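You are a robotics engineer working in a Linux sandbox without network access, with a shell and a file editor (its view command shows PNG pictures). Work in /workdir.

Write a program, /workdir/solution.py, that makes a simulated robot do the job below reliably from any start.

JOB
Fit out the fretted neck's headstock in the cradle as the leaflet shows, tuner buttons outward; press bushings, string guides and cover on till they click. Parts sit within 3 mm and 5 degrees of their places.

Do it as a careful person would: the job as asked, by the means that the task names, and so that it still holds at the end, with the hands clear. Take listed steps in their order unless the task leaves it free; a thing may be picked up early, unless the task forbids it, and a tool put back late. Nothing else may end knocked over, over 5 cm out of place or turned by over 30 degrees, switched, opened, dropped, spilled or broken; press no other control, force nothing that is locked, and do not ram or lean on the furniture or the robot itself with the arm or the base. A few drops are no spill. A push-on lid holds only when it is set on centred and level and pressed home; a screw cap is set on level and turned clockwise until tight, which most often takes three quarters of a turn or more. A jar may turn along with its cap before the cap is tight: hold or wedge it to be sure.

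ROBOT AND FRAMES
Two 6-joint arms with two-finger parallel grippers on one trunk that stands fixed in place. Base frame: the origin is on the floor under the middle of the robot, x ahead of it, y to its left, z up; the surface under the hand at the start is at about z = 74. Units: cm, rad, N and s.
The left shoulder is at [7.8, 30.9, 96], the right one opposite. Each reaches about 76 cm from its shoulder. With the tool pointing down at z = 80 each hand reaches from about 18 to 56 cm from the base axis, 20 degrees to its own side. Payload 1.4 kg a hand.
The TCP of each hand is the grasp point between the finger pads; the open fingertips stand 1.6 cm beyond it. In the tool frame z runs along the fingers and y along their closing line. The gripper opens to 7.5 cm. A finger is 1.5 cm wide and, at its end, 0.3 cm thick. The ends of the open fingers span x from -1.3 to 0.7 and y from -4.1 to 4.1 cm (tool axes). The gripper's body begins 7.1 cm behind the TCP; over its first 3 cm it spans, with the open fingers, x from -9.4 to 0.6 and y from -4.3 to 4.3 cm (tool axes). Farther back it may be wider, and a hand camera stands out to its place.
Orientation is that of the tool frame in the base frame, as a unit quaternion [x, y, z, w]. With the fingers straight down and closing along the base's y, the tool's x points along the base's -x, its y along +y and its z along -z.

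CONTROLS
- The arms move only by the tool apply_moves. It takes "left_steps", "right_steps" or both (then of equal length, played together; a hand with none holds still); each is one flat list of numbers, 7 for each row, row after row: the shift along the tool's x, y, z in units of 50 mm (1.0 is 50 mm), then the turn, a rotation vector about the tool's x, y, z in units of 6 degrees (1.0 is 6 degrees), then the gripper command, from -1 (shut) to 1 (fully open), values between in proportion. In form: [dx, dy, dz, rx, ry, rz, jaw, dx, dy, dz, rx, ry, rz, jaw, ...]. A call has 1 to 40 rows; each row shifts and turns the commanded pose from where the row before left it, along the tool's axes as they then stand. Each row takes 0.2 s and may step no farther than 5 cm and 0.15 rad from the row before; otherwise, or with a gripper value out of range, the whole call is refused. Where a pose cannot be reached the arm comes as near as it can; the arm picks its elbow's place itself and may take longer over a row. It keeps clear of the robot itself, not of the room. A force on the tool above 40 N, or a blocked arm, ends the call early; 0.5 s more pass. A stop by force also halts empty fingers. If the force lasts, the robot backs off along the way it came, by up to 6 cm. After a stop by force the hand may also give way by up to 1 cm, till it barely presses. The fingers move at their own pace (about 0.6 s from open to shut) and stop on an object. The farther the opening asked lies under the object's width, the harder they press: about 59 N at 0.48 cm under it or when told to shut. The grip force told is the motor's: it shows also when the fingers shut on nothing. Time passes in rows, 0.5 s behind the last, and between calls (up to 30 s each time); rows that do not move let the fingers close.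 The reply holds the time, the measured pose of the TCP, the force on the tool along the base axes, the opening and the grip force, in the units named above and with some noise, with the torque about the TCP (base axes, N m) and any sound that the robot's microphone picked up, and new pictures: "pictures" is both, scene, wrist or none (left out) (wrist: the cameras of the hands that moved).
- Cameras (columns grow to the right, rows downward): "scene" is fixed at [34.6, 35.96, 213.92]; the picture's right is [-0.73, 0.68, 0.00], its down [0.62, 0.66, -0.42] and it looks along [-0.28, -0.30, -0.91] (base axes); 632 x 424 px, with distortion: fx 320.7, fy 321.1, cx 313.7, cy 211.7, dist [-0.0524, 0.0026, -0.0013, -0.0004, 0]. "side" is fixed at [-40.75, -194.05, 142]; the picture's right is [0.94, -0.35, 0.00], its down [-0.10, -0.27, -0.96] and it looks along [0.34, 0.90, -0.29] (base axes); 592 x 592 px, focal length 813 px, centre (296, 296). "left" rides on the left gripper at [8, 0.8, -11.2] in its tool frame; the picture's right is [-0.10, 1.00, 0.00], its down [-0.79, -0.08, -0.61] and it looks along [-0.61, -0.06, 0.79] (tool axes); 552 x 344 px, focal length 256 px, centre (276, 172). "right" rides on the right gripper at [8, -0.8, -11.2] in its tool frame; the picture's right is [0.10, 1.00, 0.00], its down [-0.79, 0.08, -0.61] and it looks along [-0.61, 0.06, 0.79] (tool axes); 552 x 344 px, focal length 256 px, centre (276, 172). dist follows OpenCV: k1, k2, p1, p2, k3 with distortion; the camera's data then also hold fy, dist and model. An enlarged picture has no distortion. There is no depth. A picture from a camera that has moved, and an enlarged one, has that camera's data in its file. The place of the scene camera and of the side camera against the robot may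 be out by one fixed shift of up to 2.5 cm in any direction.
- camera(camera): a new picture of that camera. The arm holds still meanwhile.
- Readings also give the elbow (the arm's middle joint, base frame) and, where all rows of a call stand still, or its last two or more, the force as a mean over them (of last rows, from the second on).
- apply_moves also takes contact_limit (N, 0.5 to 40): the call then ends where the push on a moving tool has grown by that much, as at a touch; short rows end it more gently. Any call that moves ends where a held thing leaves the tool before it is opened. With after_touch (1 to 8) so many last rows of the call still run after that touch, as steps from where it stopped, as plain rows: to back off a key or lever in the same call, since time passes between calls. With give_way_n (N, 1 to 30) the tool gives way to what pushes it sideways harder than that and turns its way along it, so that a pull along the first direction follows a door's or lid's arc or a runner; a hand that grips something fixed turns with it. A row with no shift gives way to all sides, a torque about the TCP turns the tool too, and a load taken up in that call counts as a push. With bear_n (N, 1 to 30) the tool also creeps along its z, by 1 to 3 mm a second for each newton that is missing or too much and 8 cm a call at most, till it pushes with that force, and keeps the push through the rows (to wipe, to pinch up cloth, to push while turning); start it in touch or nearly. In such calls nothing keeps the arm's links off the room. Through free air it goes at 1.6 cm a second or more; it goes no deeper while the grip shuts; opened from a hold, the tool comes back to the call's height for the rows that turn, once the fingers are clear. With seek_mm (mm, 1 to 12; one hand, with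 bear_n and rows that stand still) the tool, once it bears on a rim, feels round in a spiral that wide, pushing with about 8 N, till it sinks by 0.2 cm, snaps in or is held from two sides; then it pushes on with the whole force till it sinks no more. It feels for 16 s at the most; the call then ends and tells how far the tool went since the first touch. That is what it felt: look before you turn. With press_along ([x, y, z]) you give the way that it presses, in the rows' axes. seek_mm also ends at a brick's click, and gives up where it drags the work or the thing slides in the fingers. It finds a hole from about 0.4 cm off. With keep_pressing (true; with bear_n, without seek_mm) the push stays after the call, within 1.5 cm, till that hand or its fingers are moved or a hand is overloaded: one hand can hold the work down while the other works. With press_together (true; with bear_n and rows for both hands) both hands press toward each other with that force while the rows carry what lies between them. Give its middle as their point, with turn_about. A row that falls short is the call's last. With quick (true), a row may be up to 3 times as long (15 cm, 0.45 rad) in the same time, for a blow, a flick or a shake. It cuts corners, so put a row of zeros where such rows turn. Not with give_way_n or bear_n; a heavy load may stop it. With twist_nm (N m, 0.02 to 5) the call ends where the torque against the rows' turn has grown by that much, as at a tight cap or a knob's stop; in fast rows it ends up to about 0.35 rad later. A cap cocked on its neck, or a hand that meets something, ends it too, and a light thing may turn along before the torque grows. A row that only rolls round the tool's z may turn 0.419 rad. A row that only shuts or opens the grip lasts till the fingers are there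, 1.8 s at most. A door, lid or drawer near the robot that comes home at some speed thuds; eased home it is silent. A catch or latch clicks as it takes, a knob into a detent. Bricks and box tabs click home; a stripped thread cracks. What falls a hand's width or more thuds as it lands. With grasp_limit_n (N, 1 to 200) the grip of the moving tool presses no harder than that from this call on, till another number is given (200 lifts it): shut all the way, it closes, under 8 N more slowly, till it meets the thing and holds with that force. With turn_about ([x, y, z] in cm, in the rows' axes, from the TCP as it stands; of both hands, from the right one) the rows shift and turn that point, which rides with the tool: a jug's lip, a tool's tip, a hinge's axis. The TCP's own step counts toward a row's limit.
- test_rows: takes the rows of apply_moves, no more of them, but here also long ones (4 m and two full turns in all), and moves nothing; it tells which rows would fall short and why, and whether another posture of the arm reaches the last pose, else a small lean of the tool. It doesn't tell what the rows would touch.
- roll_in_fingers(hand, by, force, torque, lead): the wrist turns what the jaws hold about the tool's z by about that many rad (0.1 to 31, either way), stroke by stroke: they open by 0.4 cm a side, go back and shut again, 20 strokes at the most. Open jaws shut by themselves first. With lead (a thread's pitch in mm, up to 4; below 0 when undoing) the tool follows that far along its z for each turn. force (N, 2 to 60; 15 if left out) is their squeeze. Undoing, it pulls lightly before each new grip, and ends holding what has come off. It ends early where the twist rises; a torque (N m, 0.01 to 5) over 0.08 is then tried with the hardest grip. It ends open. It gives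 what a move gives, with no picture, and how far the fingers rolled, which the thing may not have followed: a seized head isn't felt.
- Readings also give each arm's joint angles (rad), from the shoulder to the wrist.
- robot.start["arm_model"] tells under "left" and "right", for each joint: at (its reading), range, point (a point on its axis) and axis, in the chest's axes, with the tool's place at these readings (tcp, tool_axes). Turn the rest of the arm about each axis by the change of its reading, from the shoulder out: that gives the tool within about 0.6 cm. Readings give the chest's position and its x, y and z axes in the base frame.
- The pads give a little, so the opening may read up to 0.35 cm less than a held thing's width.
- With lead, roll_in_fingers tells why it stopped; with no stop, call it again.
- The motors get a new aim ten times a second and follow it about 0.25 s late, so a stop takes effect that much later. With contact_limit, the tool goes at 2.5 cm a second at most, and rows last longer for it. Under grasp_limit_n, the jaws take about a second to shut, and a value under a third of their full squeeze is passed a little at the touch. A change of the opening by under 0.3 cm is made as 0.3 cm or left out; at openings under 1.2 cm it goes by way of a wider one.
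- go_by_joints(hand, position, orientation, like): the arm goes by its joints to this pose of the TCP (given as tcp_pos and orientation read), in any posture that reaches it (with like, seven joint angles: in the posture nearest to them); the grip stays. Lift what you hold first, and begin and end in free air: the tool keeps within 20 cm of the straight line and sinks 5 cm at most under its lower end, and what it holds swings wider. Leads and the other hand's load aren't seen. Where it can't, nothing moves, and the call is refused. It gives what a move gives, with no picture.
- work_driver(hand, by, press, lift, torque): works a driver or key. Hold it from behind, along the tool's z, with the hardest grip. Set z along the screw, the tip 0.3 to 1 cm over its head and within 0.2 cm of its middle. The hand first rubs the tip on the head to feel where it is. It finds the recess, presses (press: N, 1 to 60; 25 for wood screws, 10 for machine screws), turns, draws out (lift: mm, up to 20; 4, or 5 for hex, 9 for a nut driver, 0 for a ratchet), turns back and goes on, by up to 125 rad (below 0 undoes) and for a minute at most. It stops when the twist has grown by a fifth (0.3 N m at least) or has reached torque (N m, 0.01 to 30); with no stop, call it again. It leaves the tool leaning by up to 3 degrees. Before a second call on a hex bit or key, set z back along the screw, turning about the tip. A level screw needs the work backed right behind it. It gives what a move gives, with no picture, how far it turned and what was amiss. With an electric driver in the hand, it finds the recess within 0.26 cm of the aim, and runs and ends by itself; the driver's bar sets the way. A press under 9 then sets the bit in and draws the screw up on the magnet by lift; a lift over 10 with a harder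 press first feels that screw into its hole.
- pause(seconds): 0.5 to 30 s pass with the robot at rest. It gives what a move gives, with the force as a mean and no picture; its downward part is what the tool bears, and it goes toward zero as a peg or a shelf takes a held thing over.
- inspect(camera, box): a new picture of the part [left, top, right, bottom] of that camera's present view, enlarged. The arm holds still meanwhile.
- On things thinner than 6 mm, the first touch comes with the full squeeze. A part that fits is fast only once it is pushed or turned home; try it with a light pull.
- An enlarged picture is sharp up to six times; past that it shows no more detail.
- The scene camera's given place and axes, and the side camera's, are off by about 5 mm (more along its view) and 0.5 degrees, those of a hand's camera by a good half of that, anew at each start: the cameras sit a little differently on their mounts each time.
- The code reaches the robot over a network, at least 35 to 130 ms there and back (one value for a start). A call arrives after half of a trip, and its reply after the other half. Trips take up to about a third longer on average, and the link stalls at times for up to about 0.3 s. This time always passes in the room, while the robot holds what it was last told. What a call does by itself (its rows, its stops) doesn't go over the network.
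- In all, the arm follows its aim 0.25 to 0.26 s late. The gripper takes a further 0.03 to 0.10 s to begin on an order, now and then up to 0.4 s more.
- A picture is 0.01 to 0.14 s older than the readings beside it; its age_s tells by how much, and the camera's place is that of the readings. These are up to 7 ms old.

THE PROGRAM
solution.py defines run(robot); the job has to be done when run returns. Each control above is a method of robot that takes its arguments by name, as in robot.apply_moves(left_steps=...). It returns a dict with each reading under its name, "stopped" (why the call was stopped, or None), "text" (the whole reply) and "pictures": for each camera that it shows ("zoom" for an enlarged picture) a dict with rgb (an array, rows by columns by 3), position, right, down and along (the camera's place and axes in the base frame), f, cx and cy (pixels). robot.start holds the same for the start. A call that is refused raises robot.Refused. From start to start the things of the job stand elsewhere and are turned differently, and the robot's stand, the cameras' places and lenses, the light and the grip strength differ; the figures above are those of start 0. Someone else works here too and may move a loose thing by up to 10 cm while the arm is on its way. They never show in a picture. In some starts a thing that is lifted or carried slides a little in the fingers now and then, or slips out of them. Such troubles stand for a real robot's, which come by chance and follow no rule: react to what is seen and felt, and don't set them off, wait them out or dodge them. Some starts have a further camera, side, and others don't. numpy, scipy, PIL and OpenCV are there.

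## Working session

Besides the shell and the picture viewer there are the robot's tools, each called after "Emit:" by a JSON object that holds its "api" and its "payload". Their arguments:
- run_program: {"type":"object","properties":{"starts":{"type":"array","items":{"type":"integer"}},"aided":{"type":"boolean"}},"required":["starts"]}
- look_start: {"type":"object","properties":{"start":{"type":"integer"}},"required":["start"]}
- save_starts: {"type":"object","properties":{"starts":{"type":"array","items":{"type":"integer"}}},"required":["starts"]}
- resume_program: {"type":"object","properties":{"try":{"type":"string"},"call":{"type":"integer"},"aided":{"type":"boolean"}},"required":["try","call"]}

Start 0 reads:
time_s: 0.0
left_tcp_pos: [27.97, 44.01, 100.89]
left_orientation: [-0.007, 1.0, 0.005, -0.004]
left_contact_force: [-0.8, -0.7, -0.6]
left_moment: [0.03, 0.03, -0.01]
left_width: 7.5
left_finger_force: 0.0
left_joint angles: [-0.483, 0.11, 0.0, 1.597, 1.438, 1.583, -0.469]
left_elbow: [10.31, 32.3, 122.19]
right_tcp_pos: [29.77, -14.61, 98.81]
right_orientation: [-0.006, 1.0, 0.005, -0.003]
right_contact_force: [0.0, 0.0, -0.1]
right_moment: [0.0, 0.0, 0.02]
right_width: 7.5
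right_finger_force: 0.0
right_joint angles: [0.494, 0.188, 0.0, 1.588, 1.365, 1.559, 0.482]
right_elbow: [12.12, -26.72, 121.89]
chest position: [0.01, 0.01, 95.99]
chest axes: [[1.0, 0.0, 0.0], [0.0, 1.0, 0.0], [0.0, 0.0, 1.0]]
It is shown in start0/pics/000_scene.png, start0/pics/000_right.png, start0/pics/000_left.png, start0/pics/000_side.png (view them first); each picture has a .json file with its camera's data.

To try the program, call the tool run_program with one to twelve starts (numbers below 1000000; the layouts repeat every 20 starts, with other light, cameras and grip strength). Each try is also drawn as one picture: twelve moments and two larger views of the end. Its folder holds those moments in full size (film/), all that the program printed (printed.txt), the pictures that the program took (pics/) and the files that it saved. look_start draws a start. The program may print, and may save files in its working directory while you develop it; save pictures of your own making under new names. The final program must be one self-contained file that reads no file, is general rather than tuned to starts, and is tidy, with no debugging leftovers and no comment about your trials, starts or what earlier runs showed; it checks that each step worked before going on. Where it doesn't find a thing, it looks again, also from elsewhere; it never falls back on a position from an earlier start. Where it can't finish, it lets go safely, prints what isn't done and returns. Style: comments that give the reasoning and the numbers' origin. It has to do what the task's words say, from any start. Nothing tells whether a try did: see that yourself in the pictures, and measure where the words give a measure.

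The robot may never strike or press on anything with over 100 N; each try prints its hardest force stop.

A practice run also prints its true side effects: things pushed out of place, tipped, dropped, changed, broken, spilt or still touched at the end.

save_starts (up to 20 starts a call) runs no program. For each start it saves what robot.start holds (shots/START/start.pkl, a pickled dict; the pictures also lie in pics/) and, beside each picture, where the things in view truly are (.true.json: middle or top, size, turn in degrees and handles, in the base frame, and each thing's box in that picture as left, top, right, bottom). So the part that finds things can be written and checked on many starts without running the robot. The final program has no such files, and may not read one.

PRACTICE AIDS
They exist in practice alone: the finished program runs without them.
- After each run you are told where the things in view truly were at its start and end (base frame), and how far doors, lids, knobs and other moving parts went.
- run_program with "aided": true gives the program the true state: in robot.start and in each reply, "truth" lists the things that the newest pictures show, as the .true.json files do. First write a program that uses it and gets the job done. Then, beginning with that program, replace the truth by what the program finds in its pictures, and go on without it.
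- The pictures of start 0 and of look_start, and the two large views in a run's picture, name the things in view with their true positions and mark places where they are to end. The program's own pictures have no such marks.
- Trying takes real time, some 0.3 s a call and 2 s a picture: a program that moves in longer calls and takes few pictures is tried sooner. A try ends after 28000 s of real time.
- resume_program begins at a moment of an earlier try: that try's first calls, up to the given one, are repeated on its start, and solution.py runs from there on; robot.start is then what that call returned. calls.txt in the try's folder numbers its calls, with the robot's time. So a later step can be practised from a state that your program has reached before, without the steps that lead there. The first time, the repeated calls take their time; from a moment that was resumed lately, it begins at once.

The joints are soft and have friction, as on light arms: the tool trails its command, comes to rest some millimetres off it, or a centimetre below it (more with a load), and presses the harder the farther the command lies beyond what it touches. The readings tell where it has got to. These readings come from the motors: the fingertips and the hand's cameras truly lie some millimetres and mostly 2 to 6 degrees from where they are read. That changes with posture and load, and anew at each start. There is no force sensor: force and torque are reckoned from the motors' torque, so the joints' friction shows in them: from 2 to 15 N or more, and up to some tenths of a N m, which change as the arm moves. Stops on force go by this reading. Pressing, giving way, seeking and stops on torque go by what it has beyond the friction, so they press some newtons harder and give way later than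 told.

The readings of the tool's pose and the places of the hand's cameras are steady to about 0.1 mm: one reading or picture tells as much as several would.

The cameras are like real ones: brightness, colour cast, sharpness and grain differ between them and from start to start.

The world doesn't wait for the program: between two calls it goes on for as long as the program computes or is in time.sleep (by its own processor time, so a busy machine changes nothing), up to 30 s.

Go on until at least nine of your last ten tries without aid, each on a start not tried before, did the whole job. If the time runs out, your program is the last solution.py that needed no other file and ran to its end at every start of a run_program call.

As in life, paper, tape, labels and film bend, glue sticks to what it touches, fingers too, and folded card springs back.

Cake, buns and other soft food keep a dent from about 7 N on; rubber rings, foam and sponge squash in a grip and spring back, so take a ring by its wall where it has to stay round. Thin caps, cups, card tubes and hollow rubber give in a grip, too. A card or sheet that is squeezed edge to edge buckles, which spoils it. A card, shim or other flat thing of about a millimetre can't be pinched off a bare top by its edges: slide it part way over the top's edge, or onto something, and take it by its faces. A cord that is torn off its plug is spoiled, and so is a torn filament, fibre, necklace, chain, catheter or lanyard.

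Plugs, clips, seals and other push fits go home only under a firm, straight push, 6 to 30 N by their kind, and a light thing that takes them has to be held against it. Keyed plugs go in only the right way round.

```bash
cd /workdir; ls -laR . | head -50; nproc; free -g; python3 -c "import cv2, numpy, scipy; print(cv2.__version__, numpy.__version__, scipy.__version__)"; cat start0/pics/*.json
```

```text
.:
total 16
drwxr-xr-x  4 agent agent 4096 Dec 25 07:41 .
drwxr-xr-x 22 root  root  4096 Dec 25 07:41 ..
drwxr-xr-x  2 agent agent 4096 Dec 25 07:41 pics
drwxr-xr-x  3 agent agent 4096 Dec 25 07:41 start0

./pics:
total 8
drwxr-xr-x 2 agent agent 4096 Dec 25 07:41 .
drwxr-xr-x 4 agent agent 4096 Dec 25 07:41 ..

./start0:
total 12
drwxr-xr-x 3 agent agent 4096 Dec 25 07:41 .
drwxr-xr-x 4 agent agent 4096 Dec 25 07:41 ..
drwxr-xr-x 2 agent agent 4096 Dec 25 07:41 pics

./start0/pics:
total 1508
drwxr-xr-x 2 agent agent   4096 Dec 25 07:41 .
drwxr-xr-x 3 agent agent   4096 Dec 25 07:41 ..
-rw-r--r-- 1 agent agent    196 Jan  1  1970 000_left.json
-rw-r--r-- 1 agent agent 263866 Jan  1  1970 000_left.png
-rw-r--r-- 1 agent agent    196 Jan  1  1970 000_right.json
-rw-r--r-- 1 agent agent 278921 Jan  1  1970 000_right.png
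-rw-r--r-- 1 agent agent    274 Jan  1  1970 000_scene.json
-rw-r--r-- 1 agent agent 454451 Jan  1  1970 000_scene.png
-rw-r--r-- 1 agent agent    196 Jan  1  1970 000_side.json
-rw-r--r-- 1 agent agent 512892 Jan  1  1970 000_side.png
2
               total        used        free      shared  buff/cache   available
Mem:               3           0           3           0           0           3
Swap:              0           0           0
4.12.0 2.3.5 1.16.1
{"position": [20.06, 44.6, 112.13], "right": [0.0825, 0.9965, 0.0099], "down": [0.7932, -0.0716, 0.6047], "along": [0.6033, -0.0421, -0.7964], "f": 255.7, "cx": 276.0, "cy": 172.0, "age_s": 0.031}{"position": [21.89, -15.53, 109.99], "right": [-0.1098, 0.9939, 0.0117], "down": [0.7897, 0.0801, 0.6083], "along": [0.6037, 0.076, -0.7936], "f": 255.7, "cx": 276.0, "cy": 172.0, "age_s": 0.023}{"position": [34.6, 35.96, 213.92], "right": [-0.7308, 0.6826, 0.0], "down": [0.6208, 0.6647, -0.4156], "along": [-0.2837, -0.3037, -0.9095], "f": 320.7, "cx": 313.7, "cy": 211.7, "fy": 321.1, "dist": [-0.0524, 0.0026, -0.0013, -0.0004, 0], "model": "radial", "age_s": 0.03}{"position": [-40.75, -194.05, 142.0], "right": [0.9366, -0.3505, 0.0], "down": [-0.1028, -0.2747, -0.956], "along": [0.335, 0.8954, -0.2933], "f": 813.3, "cx": 296.0, "cy": 296.0, "age_s": 0.024}
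```

View /workdir/start0/pics/000_scene.png

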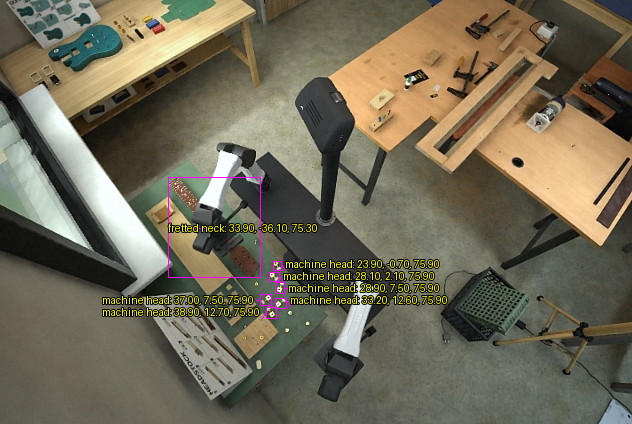

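View /workdir/start0/pics/000_right.png

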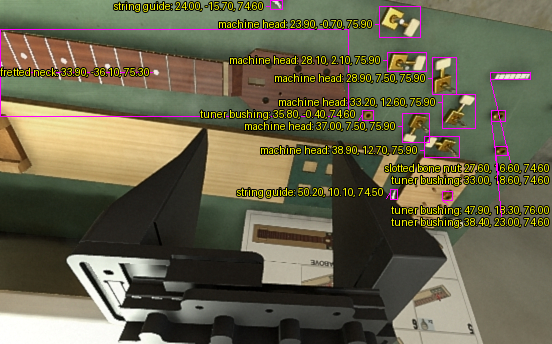

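View /workdir/start0/pics/000_left.png

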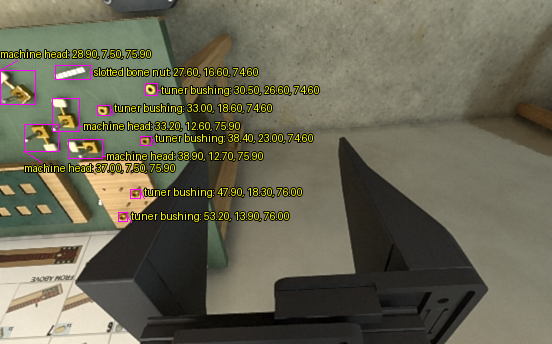

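View /workdir/start0/pics/000_side.png

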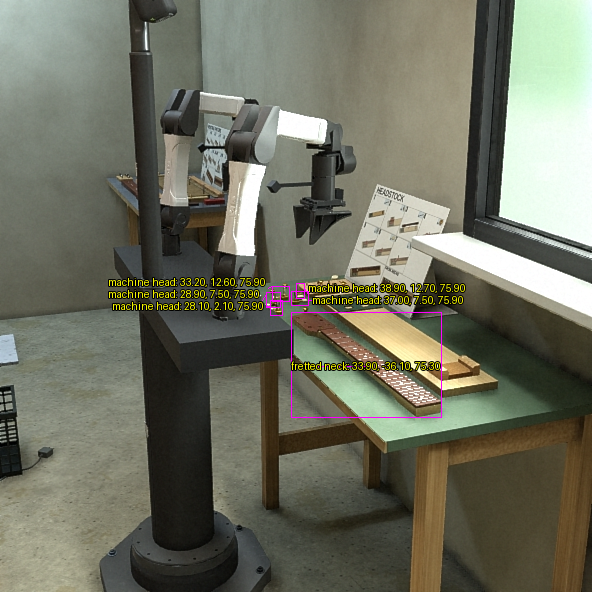

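Emit:
{"api": "save_starts", "payload": {"starts": [0,1,2,3,4,5,6,7,8,9,10,11,12,13,14,15,16,17,18,19]}}

```text
shots/0: start.pkl, pics/000_scene.true.json, pics/000_right.true.json, pics/000_left.true.json, pics/000_side.true.json
shots/1: start.pkl, pics/000_scene.true.json, pics/000_right.true.json, pics/000_left.true.json, pics/000_side.true.json
shots/2: start.pkl, pics/000_scene.true.json, pics/000_right.true.json, pics/000_left.true.json, pics/000_side.true.json
shots/3: start.pkl, pics/000_scene.true.json, pics/000_right.true.json, pics/000_left.true.json, pics/000_side.true.json
shots/4: start.pkl, pics/000_scene.true.json, pics/000_right.true.json, pics/000_left.true.json, pics/000_side.true.json
shots/5: start.pkl, pics/000_scene.true.json, pics/000_right.true.json, pics/000_left.true.json, pics/000_side.true.json
shots/6: start.pkl, pics/000_scene.true.json, pics/000_right.true.json, pics/000_left.true.json, pics/000_side.true.json
shots/7: start.pkl, pics/000_scene.true.json, pics/000_right.true.json, pics/000_left.true.json, pics/000_side.true.json
shots/8: start.pkl, pics/000_scene.true.json, pics/000_right.true.json, pics/000_left.true.json, pics/000_side.true.json
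shots/9: start.pkl, pics/000_scene.true.json, pics/000_right.true.json, pics/000_left.true.json, pics/000_side.true.json
shots/10: start.pkl, pics/000_scene.true.json, pics/000_right.true.json, pics/000_left.true.json, pics/000_side.true.json
shots/11: start.pkl, pics/000_scene.true.json, pics/000_right.true.json, pics/000_left.true.json, pics/000_side.true.json
shots/12: start.pkl, pics/000_scene.true.json, pics/000_right.true.json, pics/000_left.true.json, pics/000_side.true.json
shots/13: start.pkl, pics/000_scene.true.json, pics/000_right.true.json, pics/000_left.true.json, pics/000_side.true.json
shots/14: start.pkl, pics/000_scene.true.json, pics/000_right.true.json, pics/000_left.true.json, pics/000_side.true.json
shots/15: start.pkl, pics/000_scene.true.json, pics/000_right.true.json, pics/000_left.true.json, pics/000_side.true.json
shots/16: start.pkl, pics/000_scene.true.json, pics/000_right.true.json, pics/000_left.true.json, pics/000_side.true.json
shots/17: start.pkl, pics/000_scene.true.json, pics/000_right.true.json, pics/000_left.true.json, pics/000_side.true.json
shots/18: start.pkl, pics/000_scene.true.json, pics/000_right.true.json, pics/000_left.true.json, pics/000_side.true.json
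shots/19: start.pkl, pics/000_scene.true.json, pics/000_right.true.json, pics/000_left.true.json, pics/000_side.true.json
```

```bash
cd /workdir; ls -R shots | head -40; cat shots/0/pics/*scene.true.json; echo; cat shots/0/pics/*right.true.json
```

```text
shots:
0
1
10
11
12
13
14
15
16
17
18
19
2
3
4
5
6
7
8
9

shots/0:
pics
start.pkl

shots/0/pics:
000_left.json
000_left.png
000_left.true.json
000_right.json
000_right.png
000_right.true.json
000_scene.json
000_scene.png
000_scene.true.json
000_side.json
000_side.png
000_side.true.json

{"time_s": 0.0, "things": [{"name": "fretted neck", "centre": [33.9, -36.1, 75.3], "size": [64.1, 8.0, 2.5], "yaw": -88.0, "tilt": 0, "foot_top_z": [74.0, 76.5], "box": [168, 177, 260, 277]}, {"name": "machine head", "centre": [33.2, 12.6, 75.9], "size": [2.0, 4.4, 3.8], "yaw": 84.0, "tilt": 0, "foot_top_z": [74.0, 77.8], "box": [275, 298, 286, 308]}, {"name": "machine head", "centre": [23.9, -0.7, 75.9], "size": [2.0, 4.4, 3.8], "yaw": -11.0, "tilt": 0, "foot_top_z": [74.0, 77.8], "box": [273, 261, 281, 270]}, {"name": "machine head", "centre": [28.1, 2.1, 75.9], "size": [2.0, 4.4, 3.8], "yaw": 6.0, "tilt": 0, "foot_top_z": [74.0, 77.8], "box": [269, 272, 279, 281]}, {"name": "machine head", "centre": [28.9, 7.5, 75.9], "size": [2.0, 4.4, 3.8], "yaw": 118.0, "tilt": 0, "foot_top_z": [74.0, 77.8], "box": [276, 282, 284, 293]}, {"name": "machine head", "centre": [38.9, 12.7, 75.9], "size": [2.0, 4.4, 3.8], "yaw": 175.0, "tilt": 0, "foot_top_z": [74.0, 77.8], "box": [266, 307, 276, 318]}, {"name": "machine head", "centre": [37.0, 7.5, 75.9], "size": [2.0, 4.4, 3.8], "yaw": -92.0, "tilt": 0, "foot_top_z": [74.0, 77.8], "box": [260, 294, 271, 305]}, {"name": "slotted bone nut", "centre": [27.6, 16.6, 74.6], "size": [0.6, 4.3, 1.2], "yaw":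 -170.0, "tilt": 0, "foot_top_z": [74.0, 75.1]}, {"name": "tuner bushing", "centre": [53.2, 13.9, 76.0], "size": [1.5, 1.5, 1.2], "yaw": 82.0, "tilt": 0, "foot_top_z": [75.4, 76.6]}, {"name": "tuner bushing", "centre": [33.0, 18.6, 74.6], "size": [1.5, 1.5, 1.2], "yaw": -13.0, "tilt": 0, "foot_top_z": [74.0, 75.2]}, {"name": "tuner bushing", "centre": [30.5, 26.6, 74.6], "size": [1.5, 1.5, 1.2], "yaw": 153.0, "tilt": 0, "foot_top_z": [74.0, 75.2]}, {"name": "tuner bushing", "centre": [47.9, 18.3, 76.0], "size": [1.5, 1.5, 1.2], "yaw": -47.0, "tilt": 0, "foot_top_z": [75.4, 76.6]}, {"name": "tuner bushing", "centre": [35.8, -0.4, 74.6], "size": [1.5, 1.5, 1.2], "yaw": -67.0, "tilt": 0, "foot_top_z": [74.0, 75.2]}, {"name": "tuner bushing", "centre": [38.4, 23.0, 74.6], "size": [1.5, 1.5, 1.2], "yaw": 98.0, "tilt": 0, "foot_top_z": [74.0, 75.2]}, {"name": "string guide", "centre": [24.0, -15.7, 74.6], "size": [1.2, 1.2, 1.7], "yaw": 45.0, "tilt": 90, "foot_top_z": [74.0, 75.2]}, {"name": "string guide", "centre": [50.2, 10.1, 74.5], "size": [1.2, 1.2, 1.7], "yaw": -145.0, "tilt": 69, "foot_top_z": [73.5, 75.4]}]}
{"time_s": 0.0, "things": [{"name": "fretted neck", "centre": [33.9, -36.1, 75.3], "size": [64.1, 8.0, 2.5], "yaw": -88.0, "tilt": 0, "foot_top_z": [74.0, 76.5], "box": [0, 29, 348, 116]}, {"name": "machine head", "centre": [33.2, 12.6, 75.9], "size": [2.0, 4.4, 3.8], "yaw": 84.0, "tilt": 0, "foot_top_z": [74.0, 77.8], "box": [442, 94, 475, 128]}, {"name": "machine head", "centre": [23.9, -0.7, 75.9], "size": [2.0, 4.4, 3.8], "yaw": -11.0, "tilt": 0, "foot_top_z": [74.0, 77.8], "box": [379, 6, 420, 37]}, {"name": "machine head", "centre": [28.1, 2.1, 75.9], "size": [2.0, 4.4, 3.8], "yaw": 6.0, "tilt": 0, "foot_top_z": [74.0, 77.8], "box": [387, 52, 426, 71]}, {"name":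 "machine head", "centre": [28.9, 7.5, 75.9], "size": [2.0, 4.4, 3.8], "yaw": 118.0, "tilt": 0, "foot_top_z": [74.0, 77.8], "box": [432, 57, 456, 94]}, {"name": "machine head", "centre": [38.9, 12.7, 75.9], "size": [2.0, 4.4, 3.8], "yaw": 175.0, "tilt": 0, "foot_top_z": [74.0, 77.8], "box": [424, 136, 459, 157]}, {"name": "machine head", "centre": [37.0, 7.5, 75.9], "size": [2.0, 4.4, 3.8], "yaw": -92.0, "tilt": 0, "foot_top_z": [74.0, 77.8], "box": [402, 113, 429, 142]}, {"name": "slotted bone nut", "centre": [27.6, 16.6, 74.6], "size": [0.6, 4.3, 1.2], "yaw": -170.0, "tilt": 0, "foot_top_z": [74.0, 75.1], "box": [490, 72, 530, 79]}, {"name": "tuner bushing", "centre": [53.2, 13.9, 76.0], "size": [1.5, 1.5, 1.2], "yaw": 82.0, "tilt": 0, "foot_top_z": [75.4, 76.6]}, {"name": "tuner bushing", "centre": [33.0, 18.6, 74.6], "size": [1.5, 1.5, 1.2], "yaw": -13.0, "tilt": 0, "foot_top_z": [74.0, 75.2], "box": [491, 110, 505, 121]}, {"name": "tuner bushing", "centre": [30.5, 26.6, 74.6], "size": [1.5, 1.5, 1.2], "yaw": 153.0, "tilt": 0, "foot_top_z": [74.0, 75.2]}, {"name": "tuner bushing", "centre": [47.9, 18.3, 76.0], "size": [1.5, 1.5, 1.2], "yaw": -47.0, "tilt": 0, "foot_top_z": [75.4, 76.6], "box": [442, 191, 452, 200]}, {"name": "tuner bushing", "centre": [35.8, -0.4, 74.6], "size": [1.5, 1.5, 1.2], "yaw": -67.0, "tilt": 0, "foot_top_z": [74.0, 75.2], "box": [362, 110, 373, 120]}, {"name": "tuner bushing", "centre": [38.4, 23.0, 74.6], "size": [1.5, 1.5, 1.2], "yaw": 98.0, "tilt": 0, "foot_top_z": [74.0, 75.2], "box": [495, 146, 507, 155]}, {"name": "string guide", "centre": [24.0, -15.7, 74.6], "size": [1.2, 1.2, 1.7], "yaw": 45.0, "tilt": 90, "foot_top_z": [74.0, 75.2], "box": [270, 0, 282, 9]}, {"name": "string guide", "centre": [50.2, 10.1, 74.5], "size": [1.2, 1.2,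 1.7], "yaw": -145.0, "tilt": 69, "foot_top_z": [73.5, 75.4], "box": [390, 189, 397, 199]}]}
```

```bash
cd /workdir; cat > lay.py <<'E'
import json,glob,pickle
for s in range(20):
    st=pickle.load(open(f'shots/{s}/start.pkl','rb'))
    t=json.load(open(f'shots/{s}/pics/000_scene.true.json'))
    print('==',s, st['left_tcp_pos'],st['right_tcp_pos'], st['chest position'] if 'chest position' in st else None, list(st['pictures'].keys()))
    for x in t['things']:
        print('   ',x['name'],x['centre'],x['size'],x['yaw'],x['tilt'],x['foot_top_z'], {k:v for k,v in x.items() if k not in('name','centre','size','yaw','tilt','foot_top_z','box')} or '')
E
python3 lay.py | head -150; python3 -c "
import pickle
st=pickle.load(open('/workdir/shots/0/start.pkl','rb'))
for k,v in st.items():
    if k!='pictures': print(k,v)
"
```

```text
== 0 [27.97, 44.01, 100.89] [29.77, -14.61, 98.81] [0.01, 0.01, 95.99] ['scene', 'right', 'left', 'side']
    fretted neck [33.9, -36.1, 75.3] [64.1, 8.0, 2.5] -88.0 0 [74.0, 76.5] 
    machine head [33.2, 12.6, 75.9] [2.0, 4.4, 3.8] 84.0 0 [74.0, 77.8] 
    machine head [23.9, -0.7, 75.9] [2.0, 4.4, 3.8] -11.0 0 [74.0, 77.8] 
    machine head [28.1, 2.1, 75.9] [2.0, 4.4, 3.8] 6.0 0 [74.0, 77.8] 
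    machine head [28.9, 7.5, 75.9] [2.0, 4.4, 3.8] 118.0 0 [74.0, 77.8] 
    machine head [38.9, 12.7, 75.9] [2.0, 4.4, 3.8] 175.0 0 [74.0, 77.8] 
    machine head [37.0, 7.5, 75.9] [2.0, 4.4, 3.8] -92.0 0 [74.0, 77.8] 
    slotted bone nut [27.6, 16.6, 74.6] [0.6, 4.3, 1.2] -170.0 0 [74.0, 75.1] 
    tuner bushing [53.2, 13.9, 76.0] [1.5, 1.5, 1.2] 82.0 0 [75.4, 76.6] 
    tuner bushing [33.0, 18.6, 74.6] [1.5, 1.5, 1.2] -13.0 0 [74.0, 75.2] 
    tuner bushing [30.5, 26.6, 74.6] [1.5, 1.5, 1.2] 153.0 0 [74.0, 75.2] 
    tuner bushing [47.9, 18.3, 76.0] [1.5, 1.5, 1.2] -47.0 0 [75.4, 76.6] 
    tuner bushing [35.8, -0.4, 74.6] [1.5, 1.5, 1.2] -67.0 0 [74.0, 75.2] 
    tuner bushing [38.4, 23.0, 74.6] [1.5, 1.5, 1.2] 98.0 0 [74.0, 75.2] 
    string guide [24.0, -15.7, 74.6] [1.2, 1.2, 1.7] 45.0 90 [74.0, 75.2] 
    string guide [50.2, 10.1, 74.5] [1.2, 1.2, 1.7] -145.0 69 [73.5, 75.4] 
== 1 [25.0, 47.65, 95.84] [31.31, -11.51, 96.0] [-0.0, -0.01, 95.99] ['scene', 'right', 'left', 'side']
    fretted neck [44.5, -25.0, 75.3] [64.1, 8.0, 2.5] -89.0 0 [74.0, 76.5] 
    machine head [39.0, 12.1, 75.9] [2.0, 4.4, 3.8] -12.0 0 [74.0, 77.8] 
    machine head [56.6, 35.7, 75.9] [2.0, 4.4, 3.8] 48.0 0 [74.0, 77.8] 
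    machine head [36.0, -2.6, 75.9] [2.0, 4.4, 3.8] -26.0 0 [74.0, 77.8] 
    machine head [65.0, 35.6, 75.9] [2.0, 4.4, 3.8] 130.0 0 [74.0, 77.8] 
    machine head [43.5, 24.7, 75.9] [2.0, 4.4, 3.8] 116.0 0 [74.0, 77.8] 
    machine head [45.7, 31.4, 75.9] [2.0, 4.4, 3.8] 167.0 0 [74.0, 77.8] 
    slotted bone nut [61.3, 23.8, 76.0] [0.6, 4.3, 1.2] -144.0 0 [75.4, 76.5] 
    tuner bushing [37.4, 27.5, 74.6] [1.5, 1.5, 1.2] -29.0 0 [74.0, 75.2] 
    tuner bushing [40.8, 17.4, 74.6] [1.5, 1.5, 1.2] -146.0 0 [74.0, 75.2] 
    tuner bushing [46.4, 37.1, 74.6] [1.5, 1.5, 1.2] -39.0 0 [74.0, 75.2] 
    tuner bushing [57.6, 22.4, 76.0] [1.5, 1.5, 1.2] -169.0 0 [75.4, 76.6] 
    tuner bushing [34.9, 15.4, 74.6] [1.5, 1.5, 1.2] -48.0 0 [74.0, 75.2] 
    tuner bushing [44.5, 16.8, 74.6] [1.5, 1.5, 1.2] -145.0 0 [74.0, 75.2] 
    string guide [38.4, 21.2, 74.6] [1.2, 1.2, 1.7] 159.0 90 [74.0, 75.2] 
    string guide [35.8, 3.8, 74.6] [1.2, 1.2, 1.7] -150.0 90 [74.0, 75.2] 
== 2 [25.82, 47.08, 99.05] [30.82, -12.13, 96.04] [-0.01, 0.02, 95.99] ['scene', 'right', 'left', 'side']
    fretted neck [39.0, -32.3, 75.3] [64.1, 8.0, 2.5] -89.0 0 [74.0, 76.5] 
    machine head [55.5, 31.0, 75.9] [2.0, 4.4, 3.8] -21.0 0 [74.0, 77.8] 
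    machine head [38.3, 26.1, 75.9] [2.0, 4.4, 3.8] -65.0 0 [74.0, 77.8] 
    machine head [40.3, 13.4, 75.9] [2.0, 4.4, 3.8] -89.0 0 [74.0, 77.8] 
    machine head [45.9, 21.3, 75.9] [2.0, 4.4, 3.8] 134.0 0 [74.0, 77.8] 
    machine head [39.5, 17.6, 75.9] [2.0, 4.4, 3.8] 77.0 0 [74.0, 77.8] 
    machine head [45.0, 7.5, 75.9] [2.0, 4.4, 3.8] 52.0 0 [74.0, 77.8] 
    slotted bone nut [50.5, 31.7, 74.6] [0.6, 4.3, 1.2] -154.0 0 [74.0, 75.1] 
    tuner bushing [33.7, 16.4, 74.6] [1.5, 1.5, 1.2] -119.0 0 [74.0, 75.2] 
    tuner bushing [65.5, 29.7, 74.6] [1.5, 1.5, 1.2] 37.0 0 [74.0, 75.2] 
    tuner bushing [45.2, 12.7, 74.6] [1.5, 1.5, 1.2] 90.0 0 [74.0, 75.2] 
    tuner bushing [53.3, 27.0, 74.6] [1.5, 1.5, 1.2] 20.0 69 [73.4, 75.7] 
    string guide [60.7, 30.7, 74.6] [1.2, 1.2, 1.7] 118.0 90 [74.0, 75.2] 
    string guide [35.2, 21.7, 74.6] [1.2, 1.2, 1.7] 147.0 90 [74.0, 75.2] 
    truss rod cover [36.3, 6.6, 74.6] [3.4, 1.9, 1.2] 48.0 0 [74.0, 75.2] 
    neck cradle [57.8, -23.0, 76.2] [69.0, 13.2, 4.3] -90.0 0 [74.0, 78.3] 
== 3 [26.58, 46.19, 95.78] [30.18, -14.27, 96.01] [0.01, -0.0, 95.99] ['scene', 'right', 'left', 'side']
    fretted neck [37.0, -34.5, 75.3] [64.1, 8.0, 2.5] -90.0 0 [74.0, 76.5] 
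    machine head [38.5, 17.7, 75.9] [2.0, 4.4, 3.8] 66.0 0 [74.0, 77.8] 
    machine head [42.4, 25.8, 75.9] [2.0, 4.4, 3.8] -34.0 0 [74.0, 77.8] 
    machine head [40.6, 0.2, 75.9] [2.0, 4.4, 3.8] 92.0 0 [74.0, 77.8] 
    machine head [38.9, 11.4, 75.9] [2.0, 4.4, 3.8] 117.0 0 [74.0, 77.8] 
    machine head [28.7, 3.7, 75.9] [2.0, 4.4, 3.8] 173.0 0 [74.0, 77.8] 
    machine head [34.8, 6.7, 75.9] [2.0, 4.4, 3.8] 86.0 0 [74.0, 77.8] 
    slotted bone nut [55.0, 14.4, 76.0] [0.6, 4.3, 1.2] 6.0 0 [75.4, 76.5] 
    tuner bushing [58.5, 23.5, 74.6] [1.5, 1.5, 1.2] -115.0 0 [74.0, 75.2] 
    tuner bushing [29.6, 26.5, 74.6] [1.5, 1.5, 1.2] 173.0 0 [74.0, 75.2] 
    tuner bushing [34.1, 0.7, 74.6] [1.5, 1.5, 1.2] 164.0 0 [74.0, 75.2] 
    tuner bushing [43.5, -5.9, 74.6] [1.5, 1.5, 1.2] 27.0 0 [74.0, 75.2] 
    tuner bushing [31.0, 23.1, 74.6] [1.5, 1.5, 1.2] 84.0 0 [74.0, 75.2] 
    tuner bushing [50.6, 11.7, 76.0] [1.5, 1.5, 1.2] -117.0 0 [75.4, 76.6] 
    string guide [50.8, 24.9, 74.6] [1.2, 1.2, 1.7] 147.0 90 [74.0, 75.2] 
    string guide [42.9, 5.1, 74.6] [1.2, 1.2, 1.7] 65.0 90 [74.0, 75.2] 
== 4 [37.2, 26.12, 96.0] [31.87, -8.97, 96.09] [0.0, -0.02, 96.01] ['scene', 'right', 'left', 'side']
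    fretted neck [43.0, -30.9, 75.3] [64.1, 8.0, 2.5] -89.0 0 [74.0, 76.5] 
    machine head [41.3, 23.2, 75.9] [2.0, 4.4, 3.8] -118.0 0 [74.0, 77.8] 
    machine head [41.9, 17.1, 75.9] [2.0, 4.4, 3.8] 80.0 0 [74.0, 77.8] 
    machine head [46.9, 24.6, 75.9] [2.0, 4.4, 3.8] -15.0 0 [74.0, 77.8] 
    machine head [45.4, 32.0, 75.9] [2.0, 4.4, 3.8] 156.0 0 [74.0, 77.8] 
    machine head [43.5, 10.3, 75.9] [2.0, 4.4, 3.8] -119.0 0 [74.0, 77.8] 
    machine head [36.6, 12.3, 75.9] [2.0, 4.4, 3.8] 98.0 0 [74.0, 77.8] 
    slotted bone nut [37.9, 29.9, 74.6] [0.6, 4.3, 1.2] -116.0 0 [74.0, 75.1] 
    tuner bushing [49.8, 29.6, 74.6] [1.5, 1.5, 1.2] -167.0 0 [74.0, 75.2] 
    tuner bushing [62.0, 30.5, 74.6] [1.5, 1.5, 1.2] -73.0 0 [74.0, 75.2] 
    tuner bushing [43.1, 5.6, 74.6] [1.5, 1.5, 1.2] 91.0 0 [74.0, 75.2] 
    tuner bushing [58.4, 33.7, 74.6] [1.5, 1.5, 1.2] -63.0 0 [74.0, 75.2] 
    tuner bushing [66.3, 17.2, 76.0] [1.5, 1.5, 1.2] -115.0 0 [75.4, 76.6] 
    tuner bushing [50.7, 16.3, 74.6] [1.5, 1.5, 1.2] 51.0 70 [73.5, 75.7] 
    string guide [54.5, 30.2, 74.6] [1.2, 1.2, 1.7] -10.0 90 [74.0, 75.2] 
    string guide [62.1, 14.0, 74.6] [1.2, 1.2, 1.7] -19.0 90 [74.0, 75.2] 
== 5 [37.51, 21.14, 95.96] [26.59, -5.96, 95.99] [0.0, 0.0, 96.01] ['scene', 'right', 'left', 'side']
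    fretted neck [25.8, -31.1, 75.3] [64.1, 8.0, 2.5] -89.0 0 [74.0, 76.5] 
    machine head [29.2, 25.6, 75.9] [2.0, 4.4, 3.8] 142.0 0 [74.0, 77.8] 
    machine head [20.7, 22.3, 75.9] [2.0, 4.4, 3.8] 112.0 0 [74.0, 77.8] 
    machine head [22.0, 30.7, 75.9] [2.0, 4.4, 3.8] -176.0 0 [74.0, 77.8] 
    machine head [23.8, 13.4, 75.9] [2.0, 4.4, 3.8] -47.0 0 [74.0, 77.8] 
    machine head [36.6, 29.4, 75.9] [2.0, 4.4, 3.8] 90.0 0 [74.0, 77.8] 
    machine head [48.1, 32.2, 75.9] [2.0, 4.4, 3.8] -149.0 0 [74.0, 77.8] 
    slotted bone nut [47.0, 25.2, 76.0] [0.6, 4.3, 1.2] 86.0 0 [75.4, 76.5] 
    tuner bushing [33.4, -5.0, 74.6] [1.5, 1.5, 1.2] -178.0 0 [74.0, 75.2] 
    tuner bushing [29.4, 7.6, 74.6] [1.5, 1.5, 1.2] -77.0 0 [74.0, 75.2] 
    tuner bushing [43.3, 33.5, 74.6] [1.5, 1.5, 1.2] 149.0 0 [74.0, 75.2] 
    tuner bushing [34.6, 20.9, 74.6] [1.5, 1.5, 1.2] 32.0 0 [74.0, 75.2] 
    tuner bushing [33.0, 8.8, 74.6] [1.5, 1.5, 1.2] -154.0 0 [74.0, 75.2] 
    tuner bushing [25.0, 6.9, 74.6] [1.5, 1.5, 1.2] 77.0 0 [74.0, 75.2] 
    string guide [45.0, 14.3, 74.6] [1.2, 1.2, 1.7] 160.0 90 [74.0, 75.2] 
    string guide [29.3, 16.7, 74.6] [1.2, 1.2, 1.7] 36.0 90 [74.0, 75.2] 
== 6 [25.54, 47.13, 95.84] [31.22, -12.07, 100.05] [0.01, 0.01, 96.0] ['scene', 'right', 'left', 'side']
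    fretted neck [31.9, -40.8, 75.3] [64.1, 8.0, 2.5] -85.0 0 [74.0, 76.5] 
    machine head [33.1, 18.3, 75.9] [2.0, 4.4, 3.8] -153.0 0 [74.0, 77.8] 
    machine head [26.6, 12.2, 75.9] [2.0, 4.4, 3.8] 179.0 0 [74.0, 77.8] 
    machine head [27.1, 6.4, 75.9] [2.0, 4.4, 3.8] -69.0 0 [74.0, 77.8] 
    machine head [32.8, -0.2, 75.9] [2.0, 4.4, 3.8] 69.0 0 [74.0, 77.8] 
    machine head [43.7, 24.8, 75.9] [2.0, 4.4, 3.8] -84.0 0 [74.0, 77.8] 
    machine head [34.5, 6.8, 75.9] [2.0, 4.4, 3.8] -87.0 0 [74.0, 77.8] 
    slotted bone nut [40.1, 15.3, 76.0] [0.6, 4.3, 1.2] -136.0 0 [75.4, 76.5] 
    tuner bushing [51.8, 27.9, 74.6] [1.5, 1.5, 1.2] 131.0 0 [74.0, 75.2] 
    tuner bushing [24.9, 25.8, 74.6] [1.5, 1.5, 1.2] 115.0 0 [74.0, 75.2] 
    tuner bushing [43.3, 28.6, 74.6] [1.5, 1.5, 1.2] -76.0 0 [74.0, 75.2] 
    tuner bushing [46.1, 10.4, 76.0] [1.5, 1.5, 1.2] 46.0 0 [75.4, 76.6] 
    tuner bushing [26.5, 21.1, 74.6] [1.5, 1.5, 1.2] 33.0 0 [74.0, 75.2] 
    tuner bushing [55.6, 23.4, 74.6] [1.5, 1.5, 1.2] 35.0 0 [74.0, 75.2] 
    string guide [50.2, 22.8, 74.6] [1.2, 1.2, 1.7] -167.0 90 [74.0, 75.2] 
    string guide [38.7, 22.9, 74.6] [1.2, 1.2, 1.7] -172.0 90 [74.0, 75.2] 
== 7 [24.72, 11.12, 102.29] [30.97, -12.06, 96.1] [-0.02, -0.0, 96.01] ['scene', 'right', 'left', 'side']
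    fretted neck [27.8, -42.4, 75.3] [64.1, 8.0, 2.5] -94.0 0 [74.0, 76.5] 
    machine head [26.7, 11.5, 75.9] [2.0, 4.4, 3.8] 160.0 0 [74.0, 77.8] 
    machine head [29.7, 4.4, 75.9] [2.0, 4.4, 3.8] 80.0 0 [74.0, 77.8] 
    machine head [25.9, 18.3, 75.9] [2.0, 4.4, 3.8] -86.0 0 [74.0, 77.8] 
    machine head [21.7, 3.6, 75.9] [2.0, 4.4, 3.8] 89.0 0 [74.0, 77.8] 
    machine head [46.3, 21.2, 75.9] [2.0, 4.4, 3.8] -85.0 0 [74.0, 77.8] 
    machine head [32.5, 9.4, 75.9] [2.0, 4.4, 3.8] 87.0 0 [74.0, 77.8] 
    slotted bone nut [49.4, 7.2, 76.0] [0.6, 4.3, 1.2] -124.0 0 [75.4, 76.5] 
    tuner bushing [25.1, -5.1, 74.6] [1.5, 1.5, 1.2] -4.0 0 [74.0, 75.2] 
    tuner bushing [33.3, 14.0, 74.6] [1.5, 1.5, 1.2] -77.0 0 [74.0, 75.2] 
    tuner bushing [30.7, -6.8, 74.6] [1.5, 1.5, 1.2] -177.0 0 [74.0, 75.2] 
    tuner bushing [35.2, 23.7, 74.6] [1.5, 1.5, 1.2] 71.0 0 [74.0, 75.2] 
    tuner bushing [20.2, 19.4, 74.6] [1.5, 1.5, 1.2] -166.0 0 [74.0, 75.2] 
    tuner bushing [29.8, -2.5, 74.6] [1.5, 1.5, 1.2] 172.0 0 [74.0, 75.2] 
    string guide [40.5, 21.9, 74.6] [1.2, 1.2, 1.7] 17.0 90 [74.0, 75.2] 
    string guide [45.6, 3.8, 74.6] [1.2, 1.2, 1.7] 162.0 90 [74.0, 75.2] 
== 8 [34.0, 20.06, 96.01] [26.8, -3.85, 96.06] [0.01, 0.0, 96.0] ['scene', 'right', 'left', 'side']
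    fretted neck [33.6, -29.9, 75.3] [64.1, 8.0, 2.5] -88.0 0 [74.0, 76.5] 
    machine head [27.1, 20.7, 75.9] [2.0, 4.4, 3.8] 49.0 0 [74.0, 77.8] 
    machine head [24.3, -2.6, 75.9] [2.0, 4.4, 3.8] -34.0 0 [74.0, 77.8] 
    machine head [33.6, 14.9, 75.9] [2.0, 4.4, 3.8] 95.0 0 [74.0, 77.8] 
    machine head [38.3, 22.8, 75.9] [2.0, 4.4, 3.8] -176.0 0 [74.0, 77.8] 
    machine head [26.2, 11.5, 75.9] [2.0, 4.4, 3.8] -70.0 0 [74.0, 77.8] 
    machine head [23.5, 27.5, 75.9] [2.0, 4.4, 3.8] 167.0 0 [74.0, 77.8] 
    slotted bone nut [46.1, 30.5, 74.6] [0.6, 4.3, 1.2] -63.0 0 [74.0, 75.1] 
    tuner bushing [37.8, 8.4, 74.6] [1.5, 1.5, 1.2] 16.0 0 [74.0, 75.2] 
    tuner bushing [43.7, 20.9, 76.0] [1.5, 1.5, 1.2] 146.0 0 [75.4, 76.6] 
    tuner bushing [41.5, 30.5, 74.6] [1.5, 1.5, 1.2] -3.0 0 [74.0, 75.2] 
    tuner bushing [38.7, 14.7, 74.6] [1.5, 1.5, 1.2] -117.0 0 [74.0, 75.2] 
    tuner bushing [51.1, 30.5, 74.6] [1.5, 1.5, 1.2] -22.0 0 [74.0, 75.2] 
stopped None
text time_s: 0.0
left_tcp_pos: [27.97, 44.01, 100.89]
left_orientation: [-0.007, 1.0, 0.005, -0.004]
left_contact_force: [-0.8, -0.7, -0.6]
left_moment: [0.03, 0.03, -0.01]
left_width: 7.5
left_finger_force: 0.0
left_joint angles: [-0.483, 0.11, 0.0, 1.597, 1.438, 1.583, -0.469]
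left_elbow: [10.31, 32.3, 122.19]
right_tcp_pos: [29.77, -14.61, 98.81]
right_orientation: [-0.006, 1.0, 0.005, -0.003]
right_contact_force: [0.0, 0.0, -0.1]
right_moment: [0.0, 0.0, 0.02]
right_width: 7.5
right_finger_force: 0.0
right_joint angles: [0.494, 0.188, 0.0, 1.588, 1.365, 1.559, 0.482]
right_elbow: [12.12, -26.72, 121.89]
chest position: [0.01, 0.01, 95.99]
chest axes: [[1.0, 0.0, 0.0], [0.0, 1.0, 0.0], [0.0, 0.0, 1.0]]
time_s 0.0
left_tcp_pos [27.97, 44.01, 100.89]
left_orientation [-0.007, 1.0, 0.005, -0.004]
left_contact_force [-0.8, -0.7, -0.6]
left_moment [0.03, 0.03, -0.01]
left_width 7.5
left_finger_force 0.0
left_joint angles [-0.483, 0.11, 0.0, 1.597, 1.438, 1.583, -0.469]
left_elbow [10.31, 32.3, 122.19]
right_tcp_pos [29.77, -14.61, 98.81]
right_orientation [-0.006, 1.0, 0.005, -0.003]
right_contact_force [0.0, 0.0, -0.1]
right_moment [0.0, 0.0, 0.02]
right_width 7.5
right_finger_force 0.0
right_joint angles [0.494, 0.188, 0.0, 1.588, 1.365, 1.559, 0.482]
right_elbow [12.12, -26.72, 121.89]
chest position [0.01, 0.01, 95.99]
chest axes [[1.0, 0.0, 0.0], [0.0, 1.0, 0.0], [0.0, 0.0, 1.0]]
arm_model {'left': {'at': [-0.48328, 0.10908, 0.0, 1.59715, 1.43833, 1.58354, -0.4688], 'range': [[-2.58309, 3.01942], [-1.53589, 2.05949], [0.0, 0.0], [0.03491, 3.05433], [-1.53589, 1.53589], [0.03491, 3.10669], [-2.05949, 2.05949]], 'point': [[6.0, 30.0, -4.09], [7.77, 30.93, 0.0], [7.77, 30.93, 0.0], [10.32, 32.26, 26.24], [32.53, 43.92, 28.88], [36.01, 45.75, 21.47], [32.48, 43.95, 17.95]], 'axis': [[0.0, 0.0, -1.0], [-0.4647, 0.8855, 0.0], [0.0, 0.0, 0.0], [-0.4647, 0.8855, 0.0], [-0.4647, 0.8855, 0.0], [0.8855, 0.4647, -0.003], [0.0086, -0.0099, 0.9999]], 'slides': [False, False, False, False, False, False, False], 'tcp': [27.97, 44.01, 4.89], 'tool_axes': [[-0.9999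, -0.0146, 0.0085], [-0.0145, 0.9998, 0.01], [-0.0086, 0.0099, -0.9999]]}, 'right': {'at': [0.4941, 0.1878, 0.0, 1.58842, 1.36572, 1.5584, 0.48223], 'range': [[-2.58309, 3.01942], [-1.53589, 2.05949], [0.0, 0.0], [0.03491, 3.05433], [-1.53589, 1.53589], [0.03491, 3.10669], [-2.05949, 2.05949]], 'point': [[6.0, -30.0, -4.09], [7.76, -29.05, 0.0], [7.76, -29.05, 0.0], [12.1, -26.71, 25.94], [34.29, -14.76, 26.81], [37.77, -12.89, 19.41], [34.27, -14.72, 15.88]], 'axis': [[0.0, 0.0, 1.0], [-0.4743, 0.8804, 0.0], [0.0, 0.0, 0.0], [-0.4743, 0.8804, 0.0], [-0.4743, 0.8804, 0.0], [-0.8804, -0.4743, 0.0003], [-0.0061, 0.0108, -0.9999]], 'slides': [False, False, False, False, False, False, False], 'tcp': [29.79, -14.63, 2.81], 'tool_axes': [[-0.9999, -0.0118, 0.006], [-0.0118, 0.9999, 0.0109], [-0.0061, 0.0108, -0.9999]]}}Traceback (most recent call last):
  File "/workdir/lay.py", line 7, in <module>
    print('   ',x['name'],x['centre'],x['size'],x['yaw'],x['tilt'],x['foot_top_z'], {k:v for k,v in x.items() if k not in('name','centre','size','yaw','tilt','foot_top_z','box')} or '')
    ~~~~~^^^^^^^^^^^^^^^^^^^^^^^^^^^^^^^^^^^^^^^^^^^^^^^^^^^^^^^^^^^^^^^^^^^^^^^^^^^^^^^^^^^^^^^^^^^^^^^^^^^^^^^^^^^^^^^^^^^^^^^^^^^^^^^^^^^^^^^^^^^^^^^^^^^^^^^^^^^^^^^^^^^^^^^^^^^^^^^^
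BrokenPipeError: [Errno 32] Broken pipe
```

```bash
cd /workdir; cat > mont.py <<'E'
import sys,cv2,numpy as np
def mont(files,out,cols=3,scale=1.0,labels=None):
    ims=[cv2.imread(f) if isinstance(f,str) else f for f in files]
    ims=[cv2.resize(i,None,fx=scale,fy=scale,interpolation=cv2.INTER_AREA if scale<1 else cv2.INTER_CUBIC) for i in ims]
    h=max(i.shape[0] for i in ims);w=max(i.shape[1] for i in ims)
    rows=(len(ims)+cols-1)//cols
    M=np.zeros((rows*h,cols*w,3),np.uint8)
    for k,i in enumerate(ims):
        r,c=divmod(k,cols);M[r*h:r*h+i.shape[0],c*w:c*w+i.shape[1]]=i
        if labels: cv2.putText(M,str(labels[k]),(c*w+3,r*h+14),0,0.45,(0,255,255),1)
    cv2.imwrite(out,M)
if __name__=='__main__':
    mont(sys.argv[4:],sys.argv[1],int(sys.argv[2]),float(sys.argv[3]),[f.split('/')[-1] for f in sys.argv[4:]])
E
mkdir -p v; python3 mont.py v/a.png 3 1 shots/{1,2,3,4,5,6,7,8,9}/pics/000_scene.png
```

```text
(no output)
```

View /workdir/v/a.png

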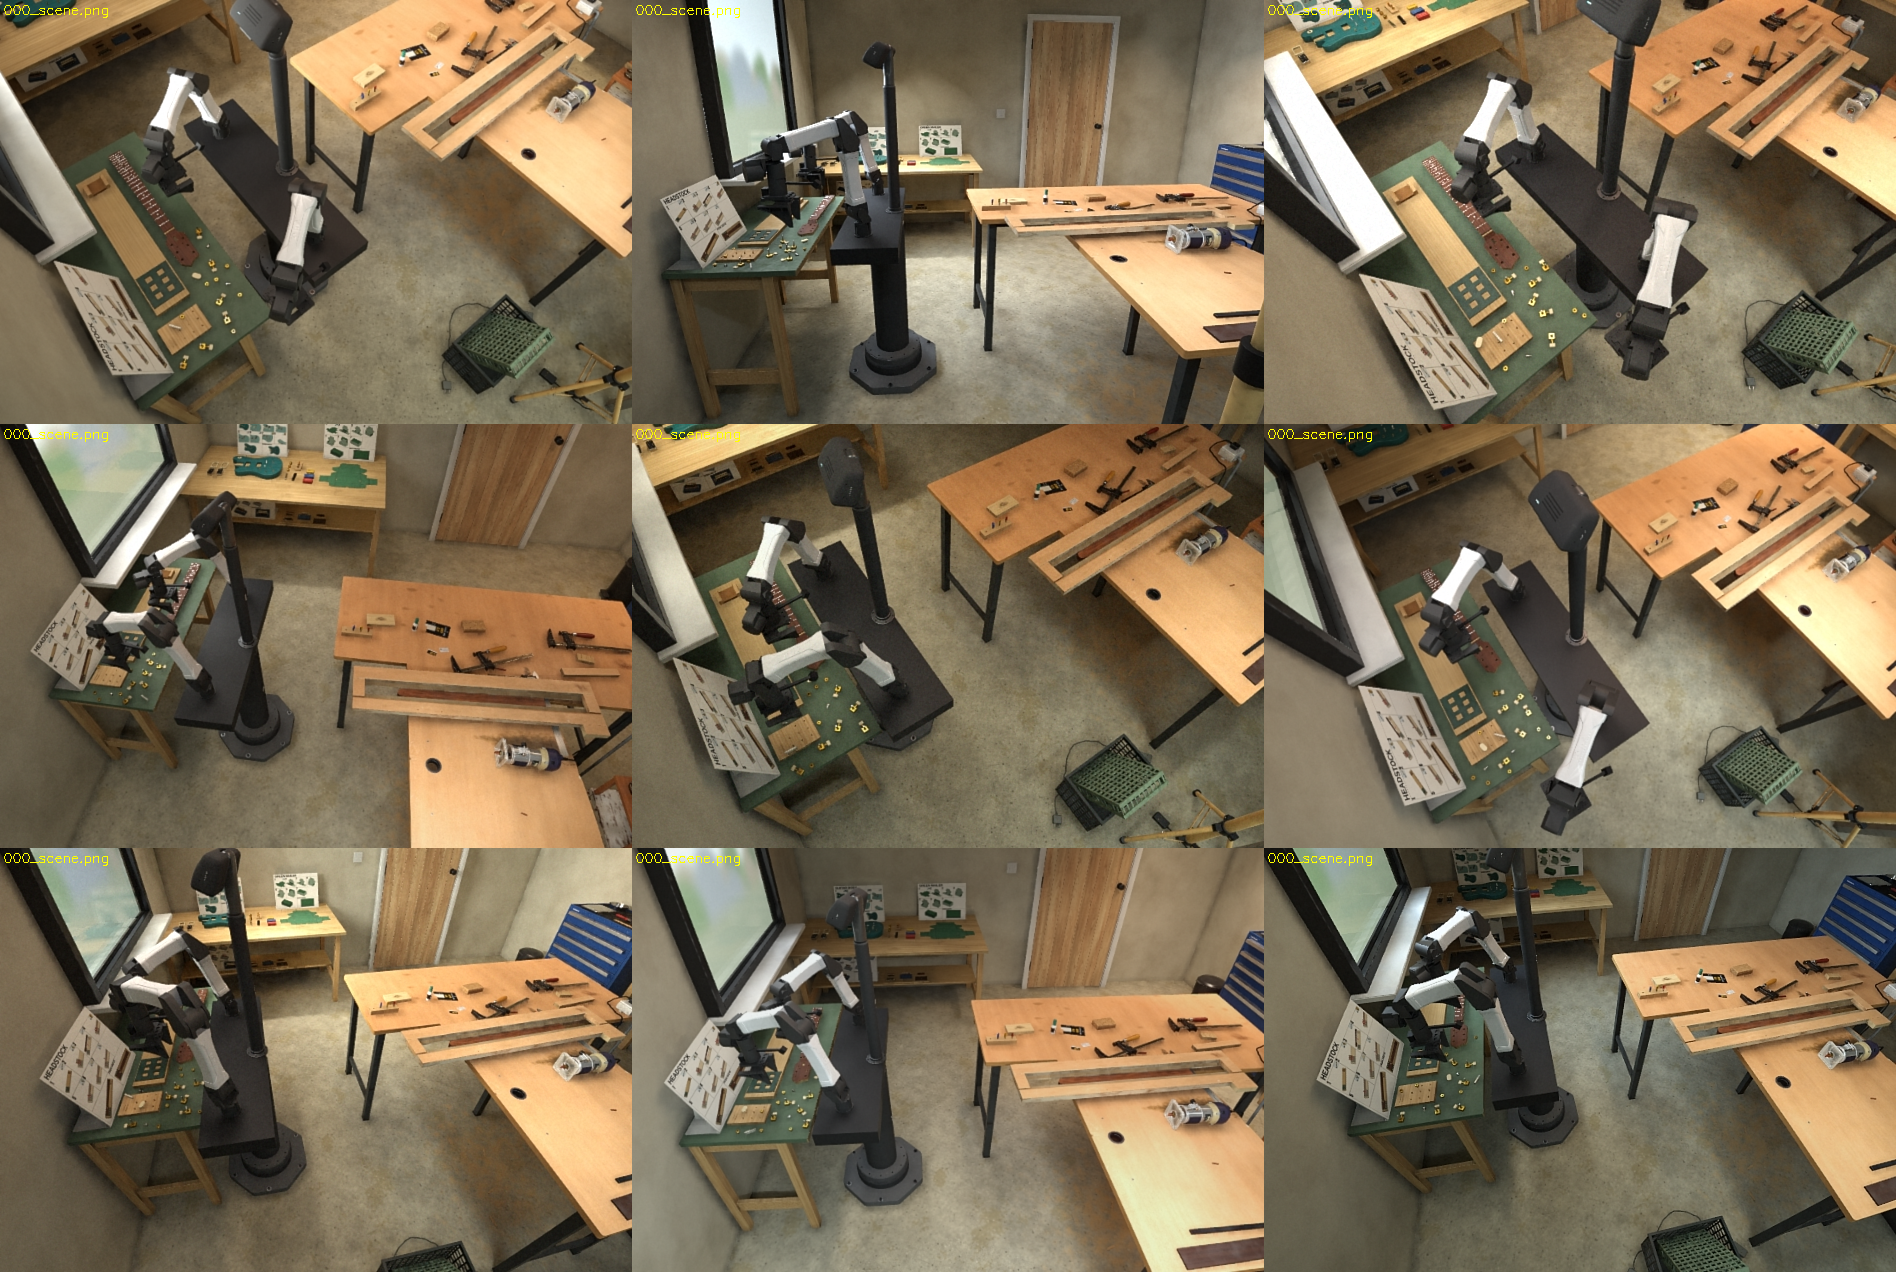

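```bash
cd /workdir; cat > solution.py <<'E'
import numpy as np, cv2, pickle
from scipy.spatial.transform import Rotation as R
def save(name,p):
    cv2.imwrite(name+'.png',p['rgb'][:,:,::-1])
def run(robot):
    print([m for m in dir(robot) if not m.startswith('_')])
    r=robot.inspect(camera='side',box=[335,175,460,320]); save('leaf_side',r['pictures']['zoom'])
    print({k:v for k,v in r['pictures']['zoom'].items() if k!='rgb'}, r['pictures']['zoom']['rgb'].shape, r.keys())
    def pose(yaw,pitch):
        # tool down, then pitched so that the camera looks forward
        M=np.diag([-1.,1,-1])
        return (R.from_euler('z',yaw,degrees=True)*R.from_euler('y',-pitch,degrees=True)*R.from_matrix(M)).as_quat().tolist()
    r=robot.go_by_joints(hand='left',position=[38,12,98],orientation=pose(-10,30)); print(r['text'])
    r=robot.camera(camera='left'); save('l0',r['pictures']['left'])
    r=robot.inspect(camera='left',box=[100,0,450,200]); save('l1',r['pictures']['zoom'])
    print({k:v for k,v in r['pictures']['zoom'].items() if k!='rgb'}, r['pictures']['zoom']['rgb'].shape)
    r=robot.go_by_joints(hand='left',position=[42,12,95],orientation=pose(0,45)); print(r['text'])
    r=robot.camera(camera='left'); save('l2',r['pictures']['left'])
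    r=robot.inspect(camera='left',box=[100,0,450,200]); save('l3',r['pictures']['zoom'])
E
```

```text
(no output)
```

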